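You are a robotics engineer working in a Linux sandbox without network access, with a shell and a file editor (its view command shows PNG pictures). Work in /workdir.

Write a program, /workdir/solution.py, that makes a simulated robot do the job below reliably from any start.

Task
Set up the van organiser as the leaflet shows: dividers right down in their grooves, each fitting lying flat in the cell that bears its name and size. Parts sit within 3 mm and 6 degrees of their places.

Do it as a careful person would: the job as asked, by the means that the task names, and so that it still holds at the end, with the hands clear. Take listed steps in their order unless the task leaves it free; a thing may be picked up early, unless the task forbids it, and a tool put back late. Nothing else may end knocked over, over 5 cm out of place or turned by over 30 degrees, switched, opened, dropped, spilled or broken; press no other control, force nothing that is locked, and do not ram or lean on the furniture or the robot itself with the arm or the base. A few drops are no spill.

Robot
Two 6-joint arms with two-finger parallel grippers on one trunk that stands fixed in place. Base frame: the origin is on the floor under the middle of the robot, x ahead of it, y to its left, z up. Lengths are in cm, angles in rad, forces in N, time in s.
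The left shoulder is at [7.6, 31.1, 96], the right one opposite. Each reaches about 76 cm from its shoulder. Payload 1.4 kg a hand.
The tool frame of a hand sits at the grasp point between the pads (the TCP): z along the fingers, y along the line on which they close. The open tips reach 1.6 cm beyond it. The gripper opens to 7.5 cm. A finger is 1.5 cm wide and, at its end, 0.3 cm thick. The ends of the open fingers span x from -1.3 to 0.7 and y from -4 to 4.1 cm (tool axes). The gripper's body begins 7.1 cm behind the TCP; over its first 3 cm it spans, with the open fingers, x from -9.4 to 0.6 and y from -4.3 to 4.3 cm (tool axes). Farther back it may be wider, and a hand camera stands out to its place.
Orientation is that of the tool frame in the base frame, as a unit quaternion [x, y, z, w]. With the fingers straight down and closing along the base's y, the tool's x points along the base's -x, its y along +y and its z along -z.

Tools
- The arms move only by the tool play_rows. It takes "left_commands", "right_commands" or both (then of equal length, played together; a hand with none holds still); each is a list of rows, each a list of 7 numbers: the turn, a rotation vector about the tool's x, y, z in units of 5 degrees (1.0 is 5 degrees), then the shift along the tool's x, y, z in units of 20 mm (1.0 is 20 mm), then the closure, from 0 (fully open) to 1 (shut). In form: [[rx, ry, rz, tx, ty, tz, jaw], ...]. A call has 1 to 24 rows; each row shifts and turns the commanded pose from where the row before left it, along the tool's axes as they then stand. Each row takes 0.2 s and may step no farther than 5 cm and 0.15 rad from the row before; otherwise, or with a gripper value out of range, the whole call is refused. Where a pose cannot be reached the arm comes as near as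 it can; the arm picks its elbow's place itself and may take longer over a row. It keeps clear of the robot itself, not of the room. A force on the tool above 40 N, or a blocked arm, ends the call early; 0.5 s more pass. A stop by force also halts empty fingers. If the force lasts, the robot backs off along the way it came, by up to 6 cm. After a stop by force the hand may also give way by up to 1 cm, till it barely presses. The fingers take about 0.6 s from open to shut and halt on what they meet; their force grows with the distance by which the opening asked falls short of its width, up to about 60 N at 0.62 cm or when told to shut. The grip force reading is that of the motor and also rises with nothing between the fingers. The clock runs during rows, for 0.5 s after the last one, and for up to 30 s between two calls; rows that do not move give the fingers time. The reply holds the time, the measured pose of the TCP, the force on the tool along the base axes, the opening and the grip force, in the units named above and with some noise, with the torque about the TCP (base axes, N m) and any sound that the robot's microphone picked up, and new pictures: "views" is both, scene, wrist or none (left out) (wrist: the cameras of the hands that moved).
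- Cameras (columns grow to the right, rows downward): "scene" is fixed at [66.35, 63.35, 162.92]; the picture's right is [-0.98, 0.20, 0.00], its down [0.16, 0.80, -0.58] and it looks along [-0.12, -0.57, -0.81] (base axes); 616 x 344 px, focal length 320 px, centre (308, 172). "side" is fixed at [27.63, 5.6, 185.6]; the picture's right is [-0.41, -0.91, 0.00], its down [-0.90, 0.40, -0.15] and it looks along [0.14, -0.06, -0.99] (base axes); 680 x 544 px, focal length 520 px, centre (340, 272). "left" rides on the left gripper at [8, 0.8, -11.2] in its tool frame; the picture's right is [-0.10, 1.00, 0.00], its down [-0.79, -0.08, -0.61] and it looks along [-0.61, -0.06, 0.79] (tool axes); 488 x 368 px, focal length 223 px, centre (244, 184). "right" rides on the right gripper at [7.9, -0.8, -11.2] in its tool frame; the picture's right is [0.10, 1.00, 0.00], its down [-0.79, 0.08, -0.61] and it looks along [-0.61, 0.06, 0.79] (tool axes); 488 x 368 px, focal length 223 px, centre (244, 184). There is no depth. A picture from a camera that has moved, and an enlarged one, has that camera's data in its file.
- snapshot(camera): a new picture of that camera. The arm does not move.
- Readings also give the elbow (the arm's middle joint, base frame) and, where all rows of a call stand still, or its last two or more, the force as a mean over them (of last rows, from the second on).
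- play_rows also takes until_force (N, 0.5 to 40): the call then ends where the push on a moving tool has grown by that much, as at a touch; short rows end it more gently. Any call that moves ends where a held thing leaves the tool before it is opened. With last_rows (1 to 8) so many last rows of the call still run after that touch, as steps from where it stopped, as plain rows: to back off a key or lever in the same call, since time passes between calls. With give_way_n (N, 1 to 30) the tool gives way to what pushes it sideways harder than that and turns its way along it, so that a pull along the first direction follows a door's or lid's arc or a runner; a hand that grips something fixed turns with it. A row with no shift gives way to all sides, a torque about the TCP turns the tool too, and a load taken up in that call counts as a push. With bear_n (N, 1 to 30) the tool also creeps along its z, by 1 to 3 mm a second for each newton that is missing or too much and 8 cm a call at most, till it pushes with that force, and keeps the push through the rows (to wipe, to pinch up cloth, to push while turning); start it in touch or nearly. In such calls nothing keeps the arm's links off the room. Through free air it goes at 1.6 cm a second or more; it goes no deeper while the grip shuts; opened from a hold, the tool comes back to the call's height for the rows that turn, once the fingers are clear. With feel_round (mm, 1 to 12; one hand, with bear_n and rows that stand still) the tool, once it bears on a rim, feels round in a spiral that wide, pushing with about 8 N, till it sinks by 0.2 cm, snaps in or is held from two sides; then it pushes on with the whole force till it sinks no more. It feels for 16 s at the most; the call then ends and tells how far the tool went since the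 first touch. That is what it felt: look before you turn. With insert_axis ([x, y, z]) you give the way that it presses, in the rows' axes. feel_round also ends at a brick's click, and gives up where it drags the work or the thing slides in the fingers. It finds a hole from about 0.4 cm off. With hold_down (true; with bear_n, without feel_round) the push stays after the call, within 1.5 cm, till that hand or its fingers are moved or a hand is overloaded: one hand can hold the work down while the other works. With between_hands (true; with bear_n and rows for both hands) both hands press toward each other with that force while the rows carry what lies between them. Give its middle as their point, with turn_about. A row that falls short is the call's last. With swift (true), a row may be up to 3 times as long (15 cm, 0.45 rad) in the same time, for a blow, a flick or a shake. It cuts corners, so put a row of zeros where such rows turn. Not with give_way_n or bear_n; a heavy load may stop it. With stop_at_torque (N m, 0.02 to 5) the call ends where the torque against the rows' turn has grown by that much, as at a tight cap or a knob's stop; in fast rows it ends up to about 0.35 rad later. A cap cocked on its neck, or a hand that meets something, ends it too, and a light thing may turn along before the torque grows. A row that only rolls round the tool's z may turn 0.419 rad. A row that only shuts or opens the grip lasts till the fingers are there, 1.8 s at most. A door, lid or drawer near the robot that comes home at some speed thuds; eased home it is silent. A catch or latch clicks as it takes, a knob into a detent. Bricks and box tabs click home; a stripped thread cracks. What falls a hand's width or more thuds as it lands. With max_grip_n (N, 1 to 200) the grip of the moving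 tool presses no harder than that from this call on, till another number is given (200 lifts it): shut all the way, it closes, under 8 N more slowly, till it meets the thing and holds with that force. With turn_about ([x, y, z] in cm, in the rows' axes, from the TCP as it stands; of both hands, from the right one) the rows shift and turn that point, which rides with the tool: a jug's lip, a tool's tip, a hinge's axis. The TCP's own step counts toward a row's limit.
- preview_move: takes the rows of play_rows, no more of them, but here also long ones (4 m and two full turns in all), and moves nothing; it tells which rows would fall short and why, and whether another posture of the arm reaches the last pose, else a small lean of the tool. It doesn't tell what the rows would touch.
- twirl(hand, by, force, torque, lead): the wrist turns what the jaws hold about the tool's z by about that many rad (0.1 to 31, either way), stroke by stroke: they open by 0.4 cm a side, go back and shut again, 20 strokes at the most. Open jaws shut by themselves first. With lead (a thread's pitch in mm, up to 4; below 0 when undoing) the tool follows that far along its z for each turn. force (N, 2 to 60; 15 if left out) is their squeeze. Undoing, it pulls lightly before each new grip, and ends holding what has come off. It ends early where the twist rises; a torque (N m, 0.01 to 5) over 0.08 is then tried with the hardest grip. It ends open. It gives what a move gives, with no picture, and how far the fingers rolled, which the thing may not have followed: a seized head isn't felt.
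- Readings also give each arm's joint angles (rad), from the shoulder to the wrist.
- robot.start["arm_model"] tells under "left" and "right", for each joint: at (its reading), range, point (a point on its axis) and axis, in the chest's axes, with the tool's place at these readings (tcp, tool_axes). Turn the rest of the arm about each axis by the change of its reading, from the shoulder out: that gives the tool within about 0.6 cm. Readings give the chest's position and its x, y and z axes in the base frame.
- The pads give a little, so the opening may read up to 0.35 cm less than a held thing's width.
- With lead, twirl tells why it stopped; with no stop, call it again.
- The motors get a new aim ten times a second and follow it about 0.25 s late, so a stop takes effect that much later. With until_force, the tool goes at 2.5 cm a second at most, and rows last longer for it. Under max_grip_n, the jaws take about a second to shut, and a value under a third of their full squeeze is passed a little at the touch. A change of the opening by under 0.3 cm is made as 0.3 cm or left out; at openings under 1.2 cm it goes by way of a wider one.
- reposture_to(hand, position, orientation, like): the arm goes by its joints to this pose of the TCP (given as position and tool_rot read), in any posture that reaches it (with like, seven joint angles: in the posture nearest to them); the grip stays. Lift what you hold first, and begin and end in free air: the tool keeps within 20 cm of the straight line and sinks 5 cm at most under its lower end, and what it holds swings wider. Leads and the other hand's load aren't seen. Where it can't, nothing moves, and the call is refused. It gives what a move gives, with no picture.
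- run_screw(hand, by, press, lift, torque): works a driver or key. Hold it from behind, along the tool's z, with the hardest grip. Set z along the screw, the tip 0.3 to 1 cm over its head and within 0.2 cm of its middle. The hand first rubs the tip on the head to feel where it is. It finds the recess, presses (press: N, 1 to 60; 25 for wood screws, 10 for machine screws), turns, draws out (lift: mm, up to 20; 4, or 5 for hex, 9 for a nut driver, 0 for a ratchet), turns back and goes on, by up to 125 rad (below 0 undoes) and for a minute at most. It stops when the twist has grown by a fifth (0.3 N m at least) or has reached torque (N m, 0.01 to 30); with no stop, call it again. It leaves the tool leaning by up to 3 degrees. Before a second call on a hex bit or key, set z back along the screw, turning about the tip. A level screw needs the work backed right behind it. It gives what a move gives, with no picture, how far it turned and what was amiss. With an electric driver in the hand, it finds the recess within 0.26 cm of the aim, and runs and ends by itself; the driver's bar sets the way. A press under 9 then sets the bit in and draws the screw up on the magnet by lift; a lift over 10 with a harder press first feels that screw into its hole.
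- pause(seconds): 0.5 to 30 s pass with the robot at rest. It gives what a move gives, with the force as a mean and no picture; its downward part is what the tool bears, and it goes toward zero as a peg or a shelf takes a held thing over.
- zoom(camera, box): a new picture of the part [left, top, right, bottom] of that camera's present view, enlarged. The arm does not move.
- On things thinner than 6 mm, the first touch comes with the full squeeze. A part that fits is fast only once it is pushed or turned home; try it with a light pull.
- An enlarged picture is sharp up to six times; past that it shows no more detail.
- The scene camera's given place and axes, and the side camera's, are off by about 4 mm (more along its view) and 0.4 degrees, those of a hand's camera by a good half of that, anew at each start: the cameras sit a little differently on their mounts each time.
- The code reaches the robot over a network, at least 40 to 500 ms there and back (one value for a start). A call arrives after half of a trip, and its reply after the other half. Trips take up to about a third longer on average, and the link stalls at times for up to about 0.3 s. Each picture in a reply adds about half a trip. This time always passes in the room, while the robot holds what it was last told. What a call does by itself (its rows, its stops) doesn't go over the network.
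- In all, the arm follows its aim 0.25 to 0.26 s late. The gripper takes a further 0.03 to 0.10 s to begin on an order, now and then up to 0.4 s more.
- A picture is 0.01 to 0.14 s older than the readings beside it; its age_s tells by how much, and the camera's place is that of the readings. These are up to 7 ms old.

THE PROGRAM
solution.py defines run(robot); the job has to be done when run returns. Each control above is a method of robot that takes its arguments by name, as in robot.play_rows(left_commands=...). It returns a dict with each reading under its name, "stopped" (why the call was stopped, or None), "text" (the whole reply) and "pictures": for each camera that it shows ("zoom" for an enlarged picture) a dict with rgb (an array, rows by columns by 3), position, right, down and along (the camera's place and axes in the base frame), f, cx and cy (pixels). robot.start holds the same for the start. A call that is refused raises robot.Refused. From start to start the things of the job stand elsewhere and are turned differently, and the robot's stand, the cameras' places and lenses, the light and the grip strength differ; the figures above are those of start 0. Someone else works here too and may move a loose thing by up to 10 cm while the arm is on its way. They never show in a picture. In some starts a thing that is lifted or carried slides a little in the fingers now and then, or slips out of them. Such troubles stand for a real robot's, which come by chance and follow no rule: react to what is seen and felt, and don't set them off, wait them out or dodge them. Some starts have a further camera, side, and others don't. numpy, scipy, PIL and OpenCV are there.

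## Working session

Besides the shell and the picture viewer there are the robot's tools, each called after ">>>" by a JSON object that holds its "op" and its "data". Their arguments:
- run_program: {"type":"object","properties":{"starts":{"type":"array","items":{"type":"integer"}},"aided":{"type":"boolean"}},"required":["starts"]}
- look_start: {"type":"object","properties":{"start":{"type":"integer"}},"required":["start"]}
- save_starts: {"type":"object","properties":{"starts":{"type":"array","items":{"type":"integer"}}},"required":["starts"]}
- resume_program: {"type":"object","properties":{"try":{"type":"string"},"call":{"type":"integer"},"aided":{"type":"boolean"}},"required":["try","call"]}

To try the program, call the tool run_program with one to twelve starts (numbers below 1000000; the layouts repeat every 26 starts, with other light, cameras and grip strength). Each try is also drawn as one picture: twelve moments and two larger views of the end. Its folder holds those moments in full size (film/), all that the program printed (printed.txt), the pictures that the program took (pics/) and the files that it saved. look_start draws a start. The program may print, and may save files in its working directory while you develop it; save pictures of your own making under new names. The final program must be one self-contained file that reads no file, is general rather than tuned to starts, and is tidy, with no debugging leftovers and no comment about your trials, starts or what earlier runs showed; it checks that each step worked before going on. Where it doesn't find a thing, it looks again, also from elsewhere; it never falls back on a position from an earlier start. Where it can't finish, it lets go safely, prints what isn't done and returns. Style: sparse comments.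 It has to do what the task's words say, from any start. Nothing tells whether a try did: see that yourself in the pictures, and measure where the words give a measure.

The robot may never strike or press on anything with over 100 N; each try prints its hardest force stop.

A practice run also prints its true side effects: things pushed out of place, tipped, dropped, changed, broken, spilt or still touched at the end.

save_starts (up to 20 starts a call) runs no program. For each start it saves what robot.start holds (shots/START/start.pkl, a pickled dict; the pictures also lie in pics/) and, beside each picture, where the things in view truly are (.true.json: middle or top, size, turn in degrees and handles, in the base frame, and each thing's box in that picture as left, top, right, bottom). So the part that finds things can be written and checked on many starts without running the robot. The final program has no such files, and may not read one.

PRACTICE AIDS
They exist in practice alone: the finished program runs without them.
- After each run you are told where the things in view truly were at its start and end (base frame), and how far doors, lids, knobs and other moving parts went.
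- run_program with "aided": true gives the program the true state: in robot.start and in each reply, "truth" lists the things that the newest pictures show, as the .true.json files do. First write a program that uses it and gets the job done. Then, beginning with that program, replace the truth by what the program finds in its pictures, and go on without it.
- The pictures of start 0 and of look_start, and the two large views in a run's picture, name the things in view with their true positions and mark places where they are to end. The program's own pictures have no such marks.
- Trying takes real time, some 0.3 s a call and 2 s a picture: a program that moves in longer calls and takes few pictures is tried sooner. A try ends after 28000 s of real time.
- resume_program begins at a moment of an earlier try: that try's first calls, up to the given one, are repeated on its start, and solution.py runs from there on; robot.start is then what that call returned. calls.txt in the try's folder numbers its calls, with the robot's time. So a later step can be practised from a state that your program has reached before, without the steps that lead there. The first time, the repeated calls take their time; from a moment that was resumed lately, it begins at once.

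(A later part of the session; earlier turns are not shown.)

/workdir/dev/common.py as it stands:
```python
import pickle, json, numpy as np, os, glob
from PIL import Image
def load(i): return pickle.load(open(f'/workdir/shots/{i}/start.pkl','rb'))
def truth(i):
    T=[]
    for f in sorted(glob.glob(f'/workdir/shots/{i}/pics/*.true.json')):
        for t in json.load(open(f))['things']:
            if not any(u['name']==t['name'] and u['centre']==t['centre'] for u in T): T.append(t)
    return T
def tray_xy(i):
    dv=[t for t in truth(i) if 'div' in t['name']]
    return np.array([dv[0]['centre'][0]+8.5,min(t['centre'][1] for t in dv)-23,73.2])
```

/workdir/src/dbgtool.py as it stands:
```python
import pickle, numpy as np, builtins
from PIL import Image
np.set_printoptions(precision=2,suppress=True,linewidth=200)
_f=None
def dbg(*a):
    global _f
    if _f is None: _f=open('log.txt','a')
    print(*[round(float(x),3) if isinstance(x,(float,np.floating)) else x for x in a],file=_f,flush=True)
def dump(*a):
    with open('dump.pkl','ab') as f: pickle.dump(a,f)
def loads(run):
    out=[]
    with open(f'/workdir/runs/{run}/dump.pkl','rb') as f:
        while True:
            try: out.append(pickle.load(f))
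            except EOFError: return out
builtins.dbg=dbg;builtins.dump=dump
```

```bash
cd /workdir; python3 - <<'E'
import sys; sys.path[:0]=['dev','src']
from dbgtool import *
for e in loads('012_start9')[:24]:
    print(e[6],e[7],[(t['name'][-8:],t['centre'],t['yaw'],t['tilt']) for t in e[5] if t['name'] in('large coupling','organiser kit board','van organiser')])
E
sed -n 218,240p runs/012_start4/log.txt | cut -c1-220; ls runs/012_start9/film
```

```text
1 measure [('coupling', [38.2, -39.2, 74.2], -159.0, 23), ('it board', [55.3, -3.0, 73.2], -90.0, 0), ('rganiser', [56.3, -3.0, 75.2], -90.0, 0)]
2 measure [('coupling', [38.2, -39.2, 74.2], -159.0, 23), ('it board', [55.3, -3.0, 73.2], -90.0, 0), ('rganiser', [56.3, -3.0, 75.2], -90.0, 0)]
3 grip [('coupling', [38.2, -39.2, 74.2], -159.0, 23), ('rganiser', [56.3, -3.0, 75.2], -90.0, 0), ('it board', [55.3, -3.0, 73.2], -90.0, 0)]
4 grip [('coupling', [38.2, -39.2, 74.2], -159.0, 23), ('rganiser', [56.3, -3.0, 75.2], -90.0, 0), ('it board', [55.3, -3.0, 73.2], -90.0, 0)]
5 measure [('coupling', [38.2, -39.2, 74.2], -159.0, 23), ('rganiser', [56.3, -3.0, 75.2], -90.0, 0), ('it board', [55.3, -3.0, 73.2], -90.0, 0)]
6 measure [('coupling', [38.2, -39.2, 74.2], -159.0, 23), ('rganiser', [56.3, -3.0, 75.2], -90.0, 0), ('it board', [55.3, -3.0, 73.2], -90.0, 0)]
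7 measure [('coupling', [38.2, -39.2, 74.2], -159.0, 23), ('rganiser', [56.3, -3.0, 75.2], -90.0, 0), ('it board', [55.3, -3.0, 73.2], -90.0, 0)]
8 measure [('coupling', [38.2, -39.2, 74.2], -159.0, 23), ('it board', [55.3, -3.0, 73.2], -90.0, 0), ('rganiser', [56.3, -3.0, 75.2], -90.0, 0)]
9 measure [('coupling', [38.2, -39.2, 74.2], -159.0, 23), ('rganiser', [56.3, -3.0, 75.2], -90.0, 0), ('it board', [55.3, -3.0, 73.2], -90.0, 0)]
10 measure [('coupling', [38.2, -39.2, 74.2], -159.0, 23), ('it board', [55.3, -3.0, 73.2], -90.0, 0), ('rganiser', [56.3, -3.0, 75.2], -90.0, 0)]
11 measure [('coupling', [38.2, -39.2, 74.2], -159.0, 23), ('it board', [55.3, -3.0, 73.2], -90.0, 0), ('rganiser', [56.3, -3.0, 75.2], -90.0, 0)]
12 grip [('coupling', [38.2, -39.1, 74.2], -159.0, 23), ('rganiser', [56.3, -3.0, 75.2], -90.0, 0), ('it board', [55.3, -3.0, 73.2], -90.0, 0)]
13 grip [('coupling', [38.2, -39.1, 74.2], -159.0, 23), ('rganiser', [56.3, -3.0, 75.2], -90.0, 0), ('it board', [55.3, -3.0, 73.2], -90.0, 0)]
14 measure [('coupling', [38.2, -39.1, 74.2], -159.0, 23), ('rganiser', [56.4, -3.1, 75.2], -90.0, 0), ('it board', [55.3, -3.0, 73.2], -90.0, 0)]
15 measure [('coupling', [38.2, -39.1, 74.2], -159.0, 23), ('it board', [55.3, -3.0, 73.2], -90.0, 0)]
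16 measure [('coupling', [38.2, -39.1, 74.2], -159.0, 23), ('it board', [55.3, -3.0, 73.2], -90.0, 0)]
17 grip [('coupling', [38.2, -39.1, 74.2], -159.0, 23), ('rganiser', [56.4, -3.1, 75.2], -90.0, 0), ('it board', [55.3, -3.0, 73.2], -90.0, 0)]
18 grip [('coupling', [38.2, -39.1, 74.2], -159.0, 23), ('rganiser', [56.4, -3.1, 75.2], -90.0, 0), ('it board', [55.3, -3.0, 73.2], -90.0, 0)]
19 measure [('coupling', [39.6, -11.8, 1.3], 109.0, 132), ('rganiser', [56.4, -3.2, 75.2], -90.0, 0), ('it board', [55.3, -3.0, 73.2], -90.0, 0)]
20 measure [('coupling', [39.6, -11.8, 1.3], 109.0, 132)]
21 measure [('coupling', [39.6, -11.8, 1.3], 109.0, 132)]
22 grip [('coupling', [39.6, -11.8, 1.3], 109.0, 132), ('rganiser', [56.4, -3.2, 75.2], -90.0, 0), ('it board', [55.3, -3.0, 73.2], -90.0, 0)]
23 grip [('coupling', [39.6, -11.8, 1.3], 109.0, 132), ('rganiser', [56.4, -3.2, 75.2], -90.0, 0), ('it board', [55.3, -3.0, 73.2], -90.0, 0)]
24 measure [('coupling', [39.6, -11.8, 1.3], 109.0, 132), ('rganiser', [56.5, -3.2, 75.2], -90.0, 0), ('it board', [55.3, -3.0, 73.2], -90.0, 0)]
    85 measure tee 15 0.93 d [-0.3  0.1 -1.1  0.   0.1 -0.1] ERR [ 4.8  7.9 -1.2] yaw 0.5 tilt 0/0
    at [ 0.7 -0.9  1.3 -0.2 -1.2  0.2]
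    shut 1.82 1.93 [ 0.6 -1.2  1.8 -0.2 -1.3  0.3]
      look right [-1.03  1.89  1.58] [ 31  55 120 166]
    86 grip tee 15 0.87 d [-0.3 -0.2 -0.3  0.1 -0.1  0.1] ERR [-1.8  2.7 -0. ] yaw 0.8 tilt 0/1
    87 grip tee 15 0.96 d [ 0.5 -0.   0.1 -0.1  0.4  0.1] ERR [-0.4  2.9 -0.7] yaw 0.9 tilt 1/0
    down [ 1.1  0.7  1.2 -0.2 -0.2 -0.5] [-1.3, -1.7, 2.4]
    88 measure tee 15 0.95 d [-2.7  2.1 -0.2 -2.  -1.8 -1.1] ERR [-3.2  4.8 -1.1] yaw 1.8 tilt 3/3
    89 measure elbow 15 0.58 d [10.9 -3.3  7.  11.8  0.5  6.5] ERR [ 7.9  8.6 -0.8] yaw -1.0 tilt 12/21
PUT elbow 15 right 10.1 False from [ 15.6 -35.    0.7] to [-14.5   4.1   1. ] w 4.552 z [ 0.72 -0.1  -0.68] 982.5
    90 measure elbow 15 0.86 d [-0.8  3.1  1.8 10.3  0.4  0.5] ERR [ 4.3  8.3 -0.8] yaw -0.5 tilt 22/21
STOP right stopped in row 6 (right hand): the force on the tool passed its limit at 40 N (the readings are from after the stop); the commanded pose is now the measured one []
    91 measure elbow 15 0.74 d [ 0.8 -3.7  0.4 16.3 -0.2 -0.6] ERR [ 6.1  8.8 -5.3] yaw -1.2 tilt 39/21
STOP right stopped in row 1 (right hand): the arm was blocked (hand on something outside); the commanded pose is now the measured one []
    at [ 16.6   0.3   1.4  -1.2 -19.5   0.6]
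STOP right stopped in row 2 (right hand): the arm was blocked (hand on something outside); the commanded pose is now the measured one []
    shut 4.19 4.552 [ 15.5   1.    7.   -1.3 -19.8   0.6]
    92 grip elbow 15 0.07 d [-0.1  0.6  1.2 -0.5 -0.2 -0.2] ERR [ -2.6  -2.2 -10.9] yaw -4.6 tilt 0/33
    93 grip elbow 15 0.08 d [ 0.  -0.9  0.9  6.4 -0.   0.3] ERR [ -2.3  -2.2 -15. ] yaw -1.5 tilt 5/35
STOP right stopped in row 1 (right hand): the force on the tool passed its limit at 40 N (the readings are from after the stop); the commanded pose is now the measured one []
    down [  2.9 -24.1  32.6  -1.3  -2.3  -0.1] [10.5, 9.0, 15.7]
    94 measure elbow 15 0.08 d [ 4.7  2.7  1.4 -6.3 17.5 -1.7] ERR [-40.3 -45.8 -23.5] yaw 30.3 tilt 19/90
    95 measure elbow 15 0.28 d [-0.3 -2.5  3.4  2.4 26.1  3. ] ERR [-34.  -46.6 -25.7] yaw 33.4 tilt 26/90
00_0s.png
01_34s.png
02_71s.png
03_108s.png
04_174s.png
05_245s.png
06_342s.png
07_469s.png
08_655s.png
09_765s.png
10_895s.png
11_1042s.png
```

```bash
cd /workdir/dev; python3 - <<'E'
from common import *
for s in range(26):
    o=tray_xy(s)
    print(s,o[:2].round(),[(t['name'][:1],(np.array(t['centre'])-o).round(1).tolist(),t['yaw'],t['tilt']) for t in truth(s) if 'coupling' in t['name']])
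E
cd ..; cp solution.py /tmp/sol_wrap.py; cat > solution.py <<'E'
import sys; sys.path[:0]=['/workdir/src','/workdir/dev']
from dbgtool import *
def run(robot):
    last={}
    for k in range(24):
        robot.pause(seconds=30)
        r=robot.snapshot(camera='scene')
        for t in r.get('truth',[]):
            if 'div' in t['name']: continue
            v=(t['centre'],t['yaw'],t['tilt'])
            if t['name'] in last and last[t['name']]!=v: dbg(k*30,t['name'],last[t['name']],v)
            last[t['name']]=v
E
```

```text
0 [56.  7.] [('l', [-13.2, -40.8, 1.3], 42.0, 0), ('s', [15.3, 32.1, 0.7], 28.0, 24)]
1 [56. -3.] [('l', [-18.2, -17.0, 0.9], -174.0, 19), ('s', [5.7, 23.6, 1.0], 126.0, 0)]
2 [56. -3.] [('l', [-7.9, -43.3, 1.0], 82.0, 22), ('s', [17.5, 38.3, -0.2], 91.0, 90)]
3 [51.  2.] [('l', [-15.6, -12.1, 1.3], 140.0, 0), ('s', [11.8, 21.9, 1.0], 173.0, 0)]
4 [56. -3.] [('l', [-9.8, -40.9, 1.3], -80.0, 0), ('s', [9.6, 32.9, 1.0], 35.0, 102)]
5 [56.  2.] [('l', [-17.3, -36.6, 1.0], 1.0, 22), ('s', [13.9, 34.6, 1.0], -46.0, 0)]
6 [46.  7.] [('l', [-11.1, -40.7, 1.3], -149.0, 0), ('s', [18.2, 26.5, -0.2], -82.0, 0)]
7 [56.  2.] [('l', [-15.5, -42.2, 1.3], -25.0, 0), ('s', [18.5, 32.4, -0.2], 157.0, 0)]
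8 [ 51. -13.] [('l', [-12.0, -42.9, 1.0], 98.0, 22), ('s', [21.0, 30.5, -0.2], -127.0, 68)]
9 [56. -3.] [('l', [-18.1, -36.2, 1.0], -159.0, 23), ('s', [13.1, 34.2, 1.0], -3.0, 0)]
10 [46. -3.] [('l', [-12.4, -41.0, 1.3], -19.0, 0), ('s', [7.5, 36.5, 1.0], -90.0, 0)]
11 [46. -3.] [('l', [-19.6, -10.8, 0.1], 102.0, 67), ('s', [17.2, 29.0, 0.4], 145.0, 16)]
12 [ 51. -13.] [('l', [-12.3, -41.3, 1.3], 113.0, 0), ('s', [18.7, 33.7, -0.2], 94.0, 158)]
13 [56.  2.] [('l', [-12.5, -33.1, 1.3], 6.0, 0), ('s', [5.7, 32.3, 1.0], -180.0, 0)]
14 [51.  7.] [('l', [-12.9, -42.0, 1.3], -106.0, 0), ('s', [13.8, 15.6, 1.0], 86.0, 0)]
15 [46.  2.] [('l', [-15.6, -39.1, 1.3], -67.0, 0), ('s', [4.0, 34.8, 1.0], -25.0, 0)]
16 [ 51. -13.] [('l', [-12.9, -51.8, 0.1], -17.0, 49), ('s', [19.2, 35.2, -0.2], -107.0, 161)]
17 [51. -8.] [('l', [-18.4, -40.9, 0.9], -16.0, 18), ('s', [7.5, 36.5, 1.0], -90.0, 0)]
18 [46. -8.] [('l', [-16.6, -39.5, 1.3], 140.0, 0), ('s', [3.8, 34.2, 1.0], -34.0, 90)]
19 [51.  2.] [('l', [-15.8, -11.3, 1.3], -50.0, 0), ('s', [17.6, 36.2, -0.2], -62.0, 0)]
20 [46. -8.] [('l', [-8.2, -33.6, 1.3], -172.0, 0), ('s', [12.8, 36.7, 1.0], -143.0, 0)]
21 [56.  2.] [('l', [-12.8, -27.4, 1.3], 175.0, 0), ('s', [4.2, 38.3, 1.0], -85.0, 0)]
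22 [56.  7.] [('l', [-15.7, -22.0, 1.3], -11.0, 0), ('s', [6.9, 23.7, 1.0], -107.0, 0)]
23 [ 56. -13.] [('l', [-11.2, -42.0, 1.3], 145.0, 0), ('s', [6.1, 28.3, 1.0], -152.0, 0)]
24 [56. -8.] [('l', [-16.7, -34.2, 1.3], 94.0, 0), ('s', [18.8, 28.2, -0.2], -20.0, 0)]
25 [56. -8.] [('l', [-14.2, -47.9, 0.1], 173.0, 172), ('s', [7.5, 36.5, 1.0], -90.0, 0)]
```

>>> {"op": "run_program", "data": {"starts": [9,1,5,17], "aided": true}}

```text
start 9: the program ran to its end; ended at 737 s after 48 calls; force stops 0; side effects: none; picture: runs/013_start9/film.png
truly, at the start (base frame, cm): large cross middle [43.3, -29.2, 74.5], turned -40.0 degrees; yellow divider middle [47.8, 37.0, 75.0], turned -90.0 degrees; large tee middle [50.9, -40.7, 74.5], turned -155.0 degrees; yellow divider middle [47.8, 33.6, 75.0], turned -90.0 degrees; large elbow middle [61.1, 26.2, 74.5], turned 152.0 degrees; yellow divider middle [47.8, 30.2, 75.0], turned -90.0 degrees; large coupling middle [38.2, -39.2, 74.2], turned -159.0 degrees; small coupling middle [69.4, 31.2, 74.2], turned -3.0 degrees; yellow divider middle [47.8, 26.8, 75.0], turned -90.0 degrees; small elbow middle [65.6, -33.2, 74.2], turned -12.0 degrees; yellow divider middle [47.8, 23.4, 75.0], turned -90.0 degrees; small tee middle [75.3, -33.2, 73.0], turned 12.0 degrees; yellow divider middle [47.8, 20.0, 75.0], turned -90.0 degrees; small cross middle [60.8, -41.7, 74.2], turned -179.0 degrees; blue thermometer middle [64.8, 47.4, 74.3], turned -90.0 degrees
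truly, at the end (base frame, cm): large cross middle [43.3, -29.2, 74.5], turned -40.0 degrees; yellow divider middle [47.8, 37.0, 75.0], turned -90.0 degrees; large tee middle [50.9, -40.7, 74.5], turned -155.0 degrees; yellow divider middle [47.8, 33.6, 75.0], turned -90.0 degrees; large elbow middle [61.1, 26.2, 74.5], turned 152.0 degrees; yellow divider middle [47.8, 30.2, 75.0], turned -90.0 degrees; large coupling middle [38.2, -39.2, 74.2], turned -159.0 degrees; small coupling middle [69.4, 31.2, 74.2], turned -3.0 degrees; yellow divider middle [47.8, 26.8, 75.0], turned -90.0 degrees; small elbow middle [65.6, -33.2, 74.2], turned -12.0 degrees; yellow divider middle [47.8, 23.4, 75.0], turned -90.0 degrees; small tee middle [75.3, -33.2, 73.0], turned 12.0 degrees; yellow divider middle [47.8, 20.0, 75.0], turned -90.0 degrees; small cross middle [60.8, -41.7, 74.2], turned -179.0 degrees; blue thermometer middle [64.8, 47.4, 74.3], turned -90.0 degrees

start 1: the program ran to its end; ended at 742 s after 48 calls; force stops 0; side effects: none; picture: runs/013_start1/film.png
truly, at the start (base frame, cm): large cross middle [39.9, -28.0, 74.5], turned 166.0 degrees; yellow divider middle [47.8, 37.0, 75.0], turned -90.0 degrees; large tee middle [52.2, -47.8, 73.8], turned -141.0 degrees; yellow divider middle [47.8, 33.6, 75.0], turned -90.0 degrees; large elbow middle [72.8, 27.5, 73.9], turned -173.0 degrees; yellow divider middle [47.8, 30.2, 75.0], turned -90.0 degrees; large coupling middle [38.1, -20.0, 74.1], turned -174.0 degrees; small coupling middle [62.0, 20.6, 74.2], turned 126.0 degrees; yellow divider middle [47.8, 26.8, 75.0], turned -90.0 degrees; small elbow middle [69.6, -29.7, 74.2], turned 169.0 degrees; yellow divider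 middle [47.8, 23.4, 75.0], turned -90.0 degrees; small tee middle [64.1, -38.0, 74.2], turned -170.0 degrees; yellow divider middle [47.8, 20.0, 75.0], turned -90.0 degrees; small cross middle [54.2, -30.5, 74.2], turned -171.0 degrees; blue thermometer middle [64.8, 47.4, 74.3], turned -90.0 degrees; red thermometer middle [64.8, 54.6, 74.3], turned -90.0 degrees
truly, at the end (base frame, cm): large cross middle [39.9, -28.0, 74.5], turned 166.0 degrees; yellow divider middle [47.8, 37.0, 75.0], turned -90.0 degrees; large tee middle [52.2, -47.8, 73.8], turned -141.0 degrees; yellow divider middle [47.8, 33.6, 75.0], turned -90.0 degrees; large elbow middle [72.8, 27.5, 73.9], turned -173.0 degrees; yellow divider middle [47.8, 30.2, 75.0], turned -90.0 degrees; large coupling middle [38.1, -20.0, 74.1], turned -174.0 degrees; small coupling middle [62.0, 20.6, 74.2], turned 126.0 degrees; yellow divider middle [47.8, 26.8, 75.0], turned -90.0 degrees; small elbow middle [69.6, -29.7, 74.2], turned 169.0 degrees; yellow divider middle [47.8, 23.4, 75.0], turned -90.0 degrees; small tee middle [64.1, -38.0, 74.2], turned -170.0 degrees; yellow divider middle [47.8, 20.0, 75.0], turned -90.0 degrees; small cross middle [54.2, -30.5, 74.2], turned -171.0 degrees; blue thermometer middle [64.8, 47.4, 74.3], turned -90.0 degrees; red thermometer middle [64.8, 54.6, 74.3], turned -90.0 degrees

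start 5: the program ran to its end; ended at 749 s after 48 calls; force stops 0; side effects: none; picture: runs/013_start5/film.png
truly, at the start (base frame, cm): large cross middle [44.8, -23.5, 74.5], turned -83.0 degrees; yellow divider middle [47.8, 42.0, 75.0], turned -90.0 degrees; large tee middle [38.7, -11.8, 74.4], turned -134.0 degrees; yellow divider middle [47.8, 38.6, 75.0], turned -90.0 degrees; large elbow middle [61.0, 36.6, 74.5], turned 152.0 degrees; yellow divider middle [47.8, 35.2, 75.0], turned -90.0 degrees; large coupling middle [39.0, -34.6, 74.2], turned 1.0 degrees; small coupling middle [70.2, 36.6, 74.2], turned -46.0 degrees; yellow divider middle [47.8, 31.8, 75.0], turned -90.0 degrees; small elbow middle [73.9, -24.1, 73.0], turned -179.0 degrees; yellow divider middle [47.8, 28.4, 75.0], turned -90.0 degrees; small tee middle [70.3, -30.8, 74.2], turned -6.0 degrees; yellow divider middle [47.8, 25.0, 75.0], turned -90.0 degrees; small cross middle [55.3, -23.5, 74.2], turned -85.0 degrees; van organiser middle [56.3, 2.0, 75.2], turned -90.0 degrees; organiser kit board middle [55.3, 2.0, 73.2], turned -90.0 degrees
truly, at the end (base frame, cm): large cross middle [44.8, -23.5, 74.5], turned -83.0 degrees; yellow divider middle [47.8, 42.0, 75.0], turned -90.0 degrees; large tee middle [38.7, -11.8, 74.4], turned -134.0 degrees; yellow divider middle [47.8, 38.6, 75.0], turned -90.0 degrees; large elbow middle [61.0, 36.6, 74.5], turned 152.0 degrees; yellow divider middle [47.8, 35.2, 75.0], turned -90.0 degrees; large coupling middle [39.0, -34.6, 74.2], turned 1.0 degrees; small coupling middle [70.2, 36.6, 74.2], turned -46.0 degrees; yellow divider middle [47.8, 31.8, 75.0], turned -90.0 degrees; small elbow middle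 [73.9, -24.1, 73.0], turned -179.0 degrees; yellow divider middle [47.8, 28.4, 75.0], turned -90.0 degrees; small tee middle [70.3, -30.8, 74.2], turned -6.0 degrees; yellow divider middle [47.8, 25.0, 75.0], turned -90.0 degrees; small cross middle [55.3, -23.5, 74.2], turned -85.0 degrees; van organiser middle [56.3, 2.0, 75.2], turned -90.0 degrees; organiser kit board middle [55.3, 2.0, 73.2], turned -90.0 degrees

start 17: the program ran to its end; ended at 760 s after 48 calls; force stops 0; side effects: none; picture: runs/013_start17/film.png
truly, at the start (base frame, cm): large cross middle [42.5, -49.2, 74.5], turned -78.0 degrees; yellow divider middle [42.8, 32.0, 75.0], turned -90.0 degrees; large tee middle [54.1, -45.6, 74.5], turned -80.0 degrees; yellow divider middle [42.8, 28.6, 75.0], turned -90.0 degrees; large elbow middle [65.1, 24.0, 74.5], turned 131.0 degrees; yellow divider middle [42.8, 25.2, 75.0], turned -90.0 degrees; large coupling middle [32.9, -48.9, 74.1], turned -16.0 degrees; small coupling middle [58.8, 28.5, 74.2], turned -90.0 degrees; yellow divider middle [42.8, 21.8, 75.0], turned -90.0 degrees; small elbow middle [69.8, -34.3, 73.0], turned -28.0 degrees; yellow divider middle [42.8, 18.4, 75.0], turned -90.0 degrees; small tee middle [66.1, -45.3, 74.2], turned -97.0 degrees; yellow divider middle [42.8, 15.0, 75.0], turned -90.0 degrees; small cross middle [44.0, -36.4, 74.2], turned -162.0 degrees; blue thermometer middle [59.8, 42.4, 74.3], turned -90.0 degrees; red thermometer middle [59.8, 49.6, 74.3], turned -90.0 degrees
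truly, at the end (base frame, cm): large cross middle [42.5, -49.2, 74.5], turned -78.0 degrees; yellow divider middle [42.8, 32.0, 75.0], turned -90.0 degrees; large tee middle [54.1, -45.6, 74.5], turned -80.0 degrees; yellow divider middle [42.8, 28.6, 75.0], turned -90.0 degrees; large elbow middle [65.1, 24.0, 74.5], turned 131.0 degrees; yellow divider middle [42.8, 25.2, 75.0], turned -90.0 degrees; large coupling middle [32.9, -48.9, 74.1], turned -16.0 degrees; small coupling middle [58.8, 28.5, 74.2], turned -90.0 degrees; yellow divider middle [42.8, 21.8, 75.0], turned -90.0 degrees; small elbow middle [69.8, -34.3, 73.0], turned -28.0 degrees; yellow divider middle [42.8, 18.4, 75.0], turned -90.0 degrees; small tee middle [66.1, -45.3, 74.2], turned -97.0 degrees; yellow divider middle [42.8, 15.0, 75.0], turned -90.0 degrees; small cross middle [44.0, -36.4, 74.2], turned -162.0 degrees; blue thermometer middle [59.8, 42.4, 74.3], turned -90.0 degrees; red thermometer middle [59.8, 49.6, 74.3], turned -90.0 degrees
```

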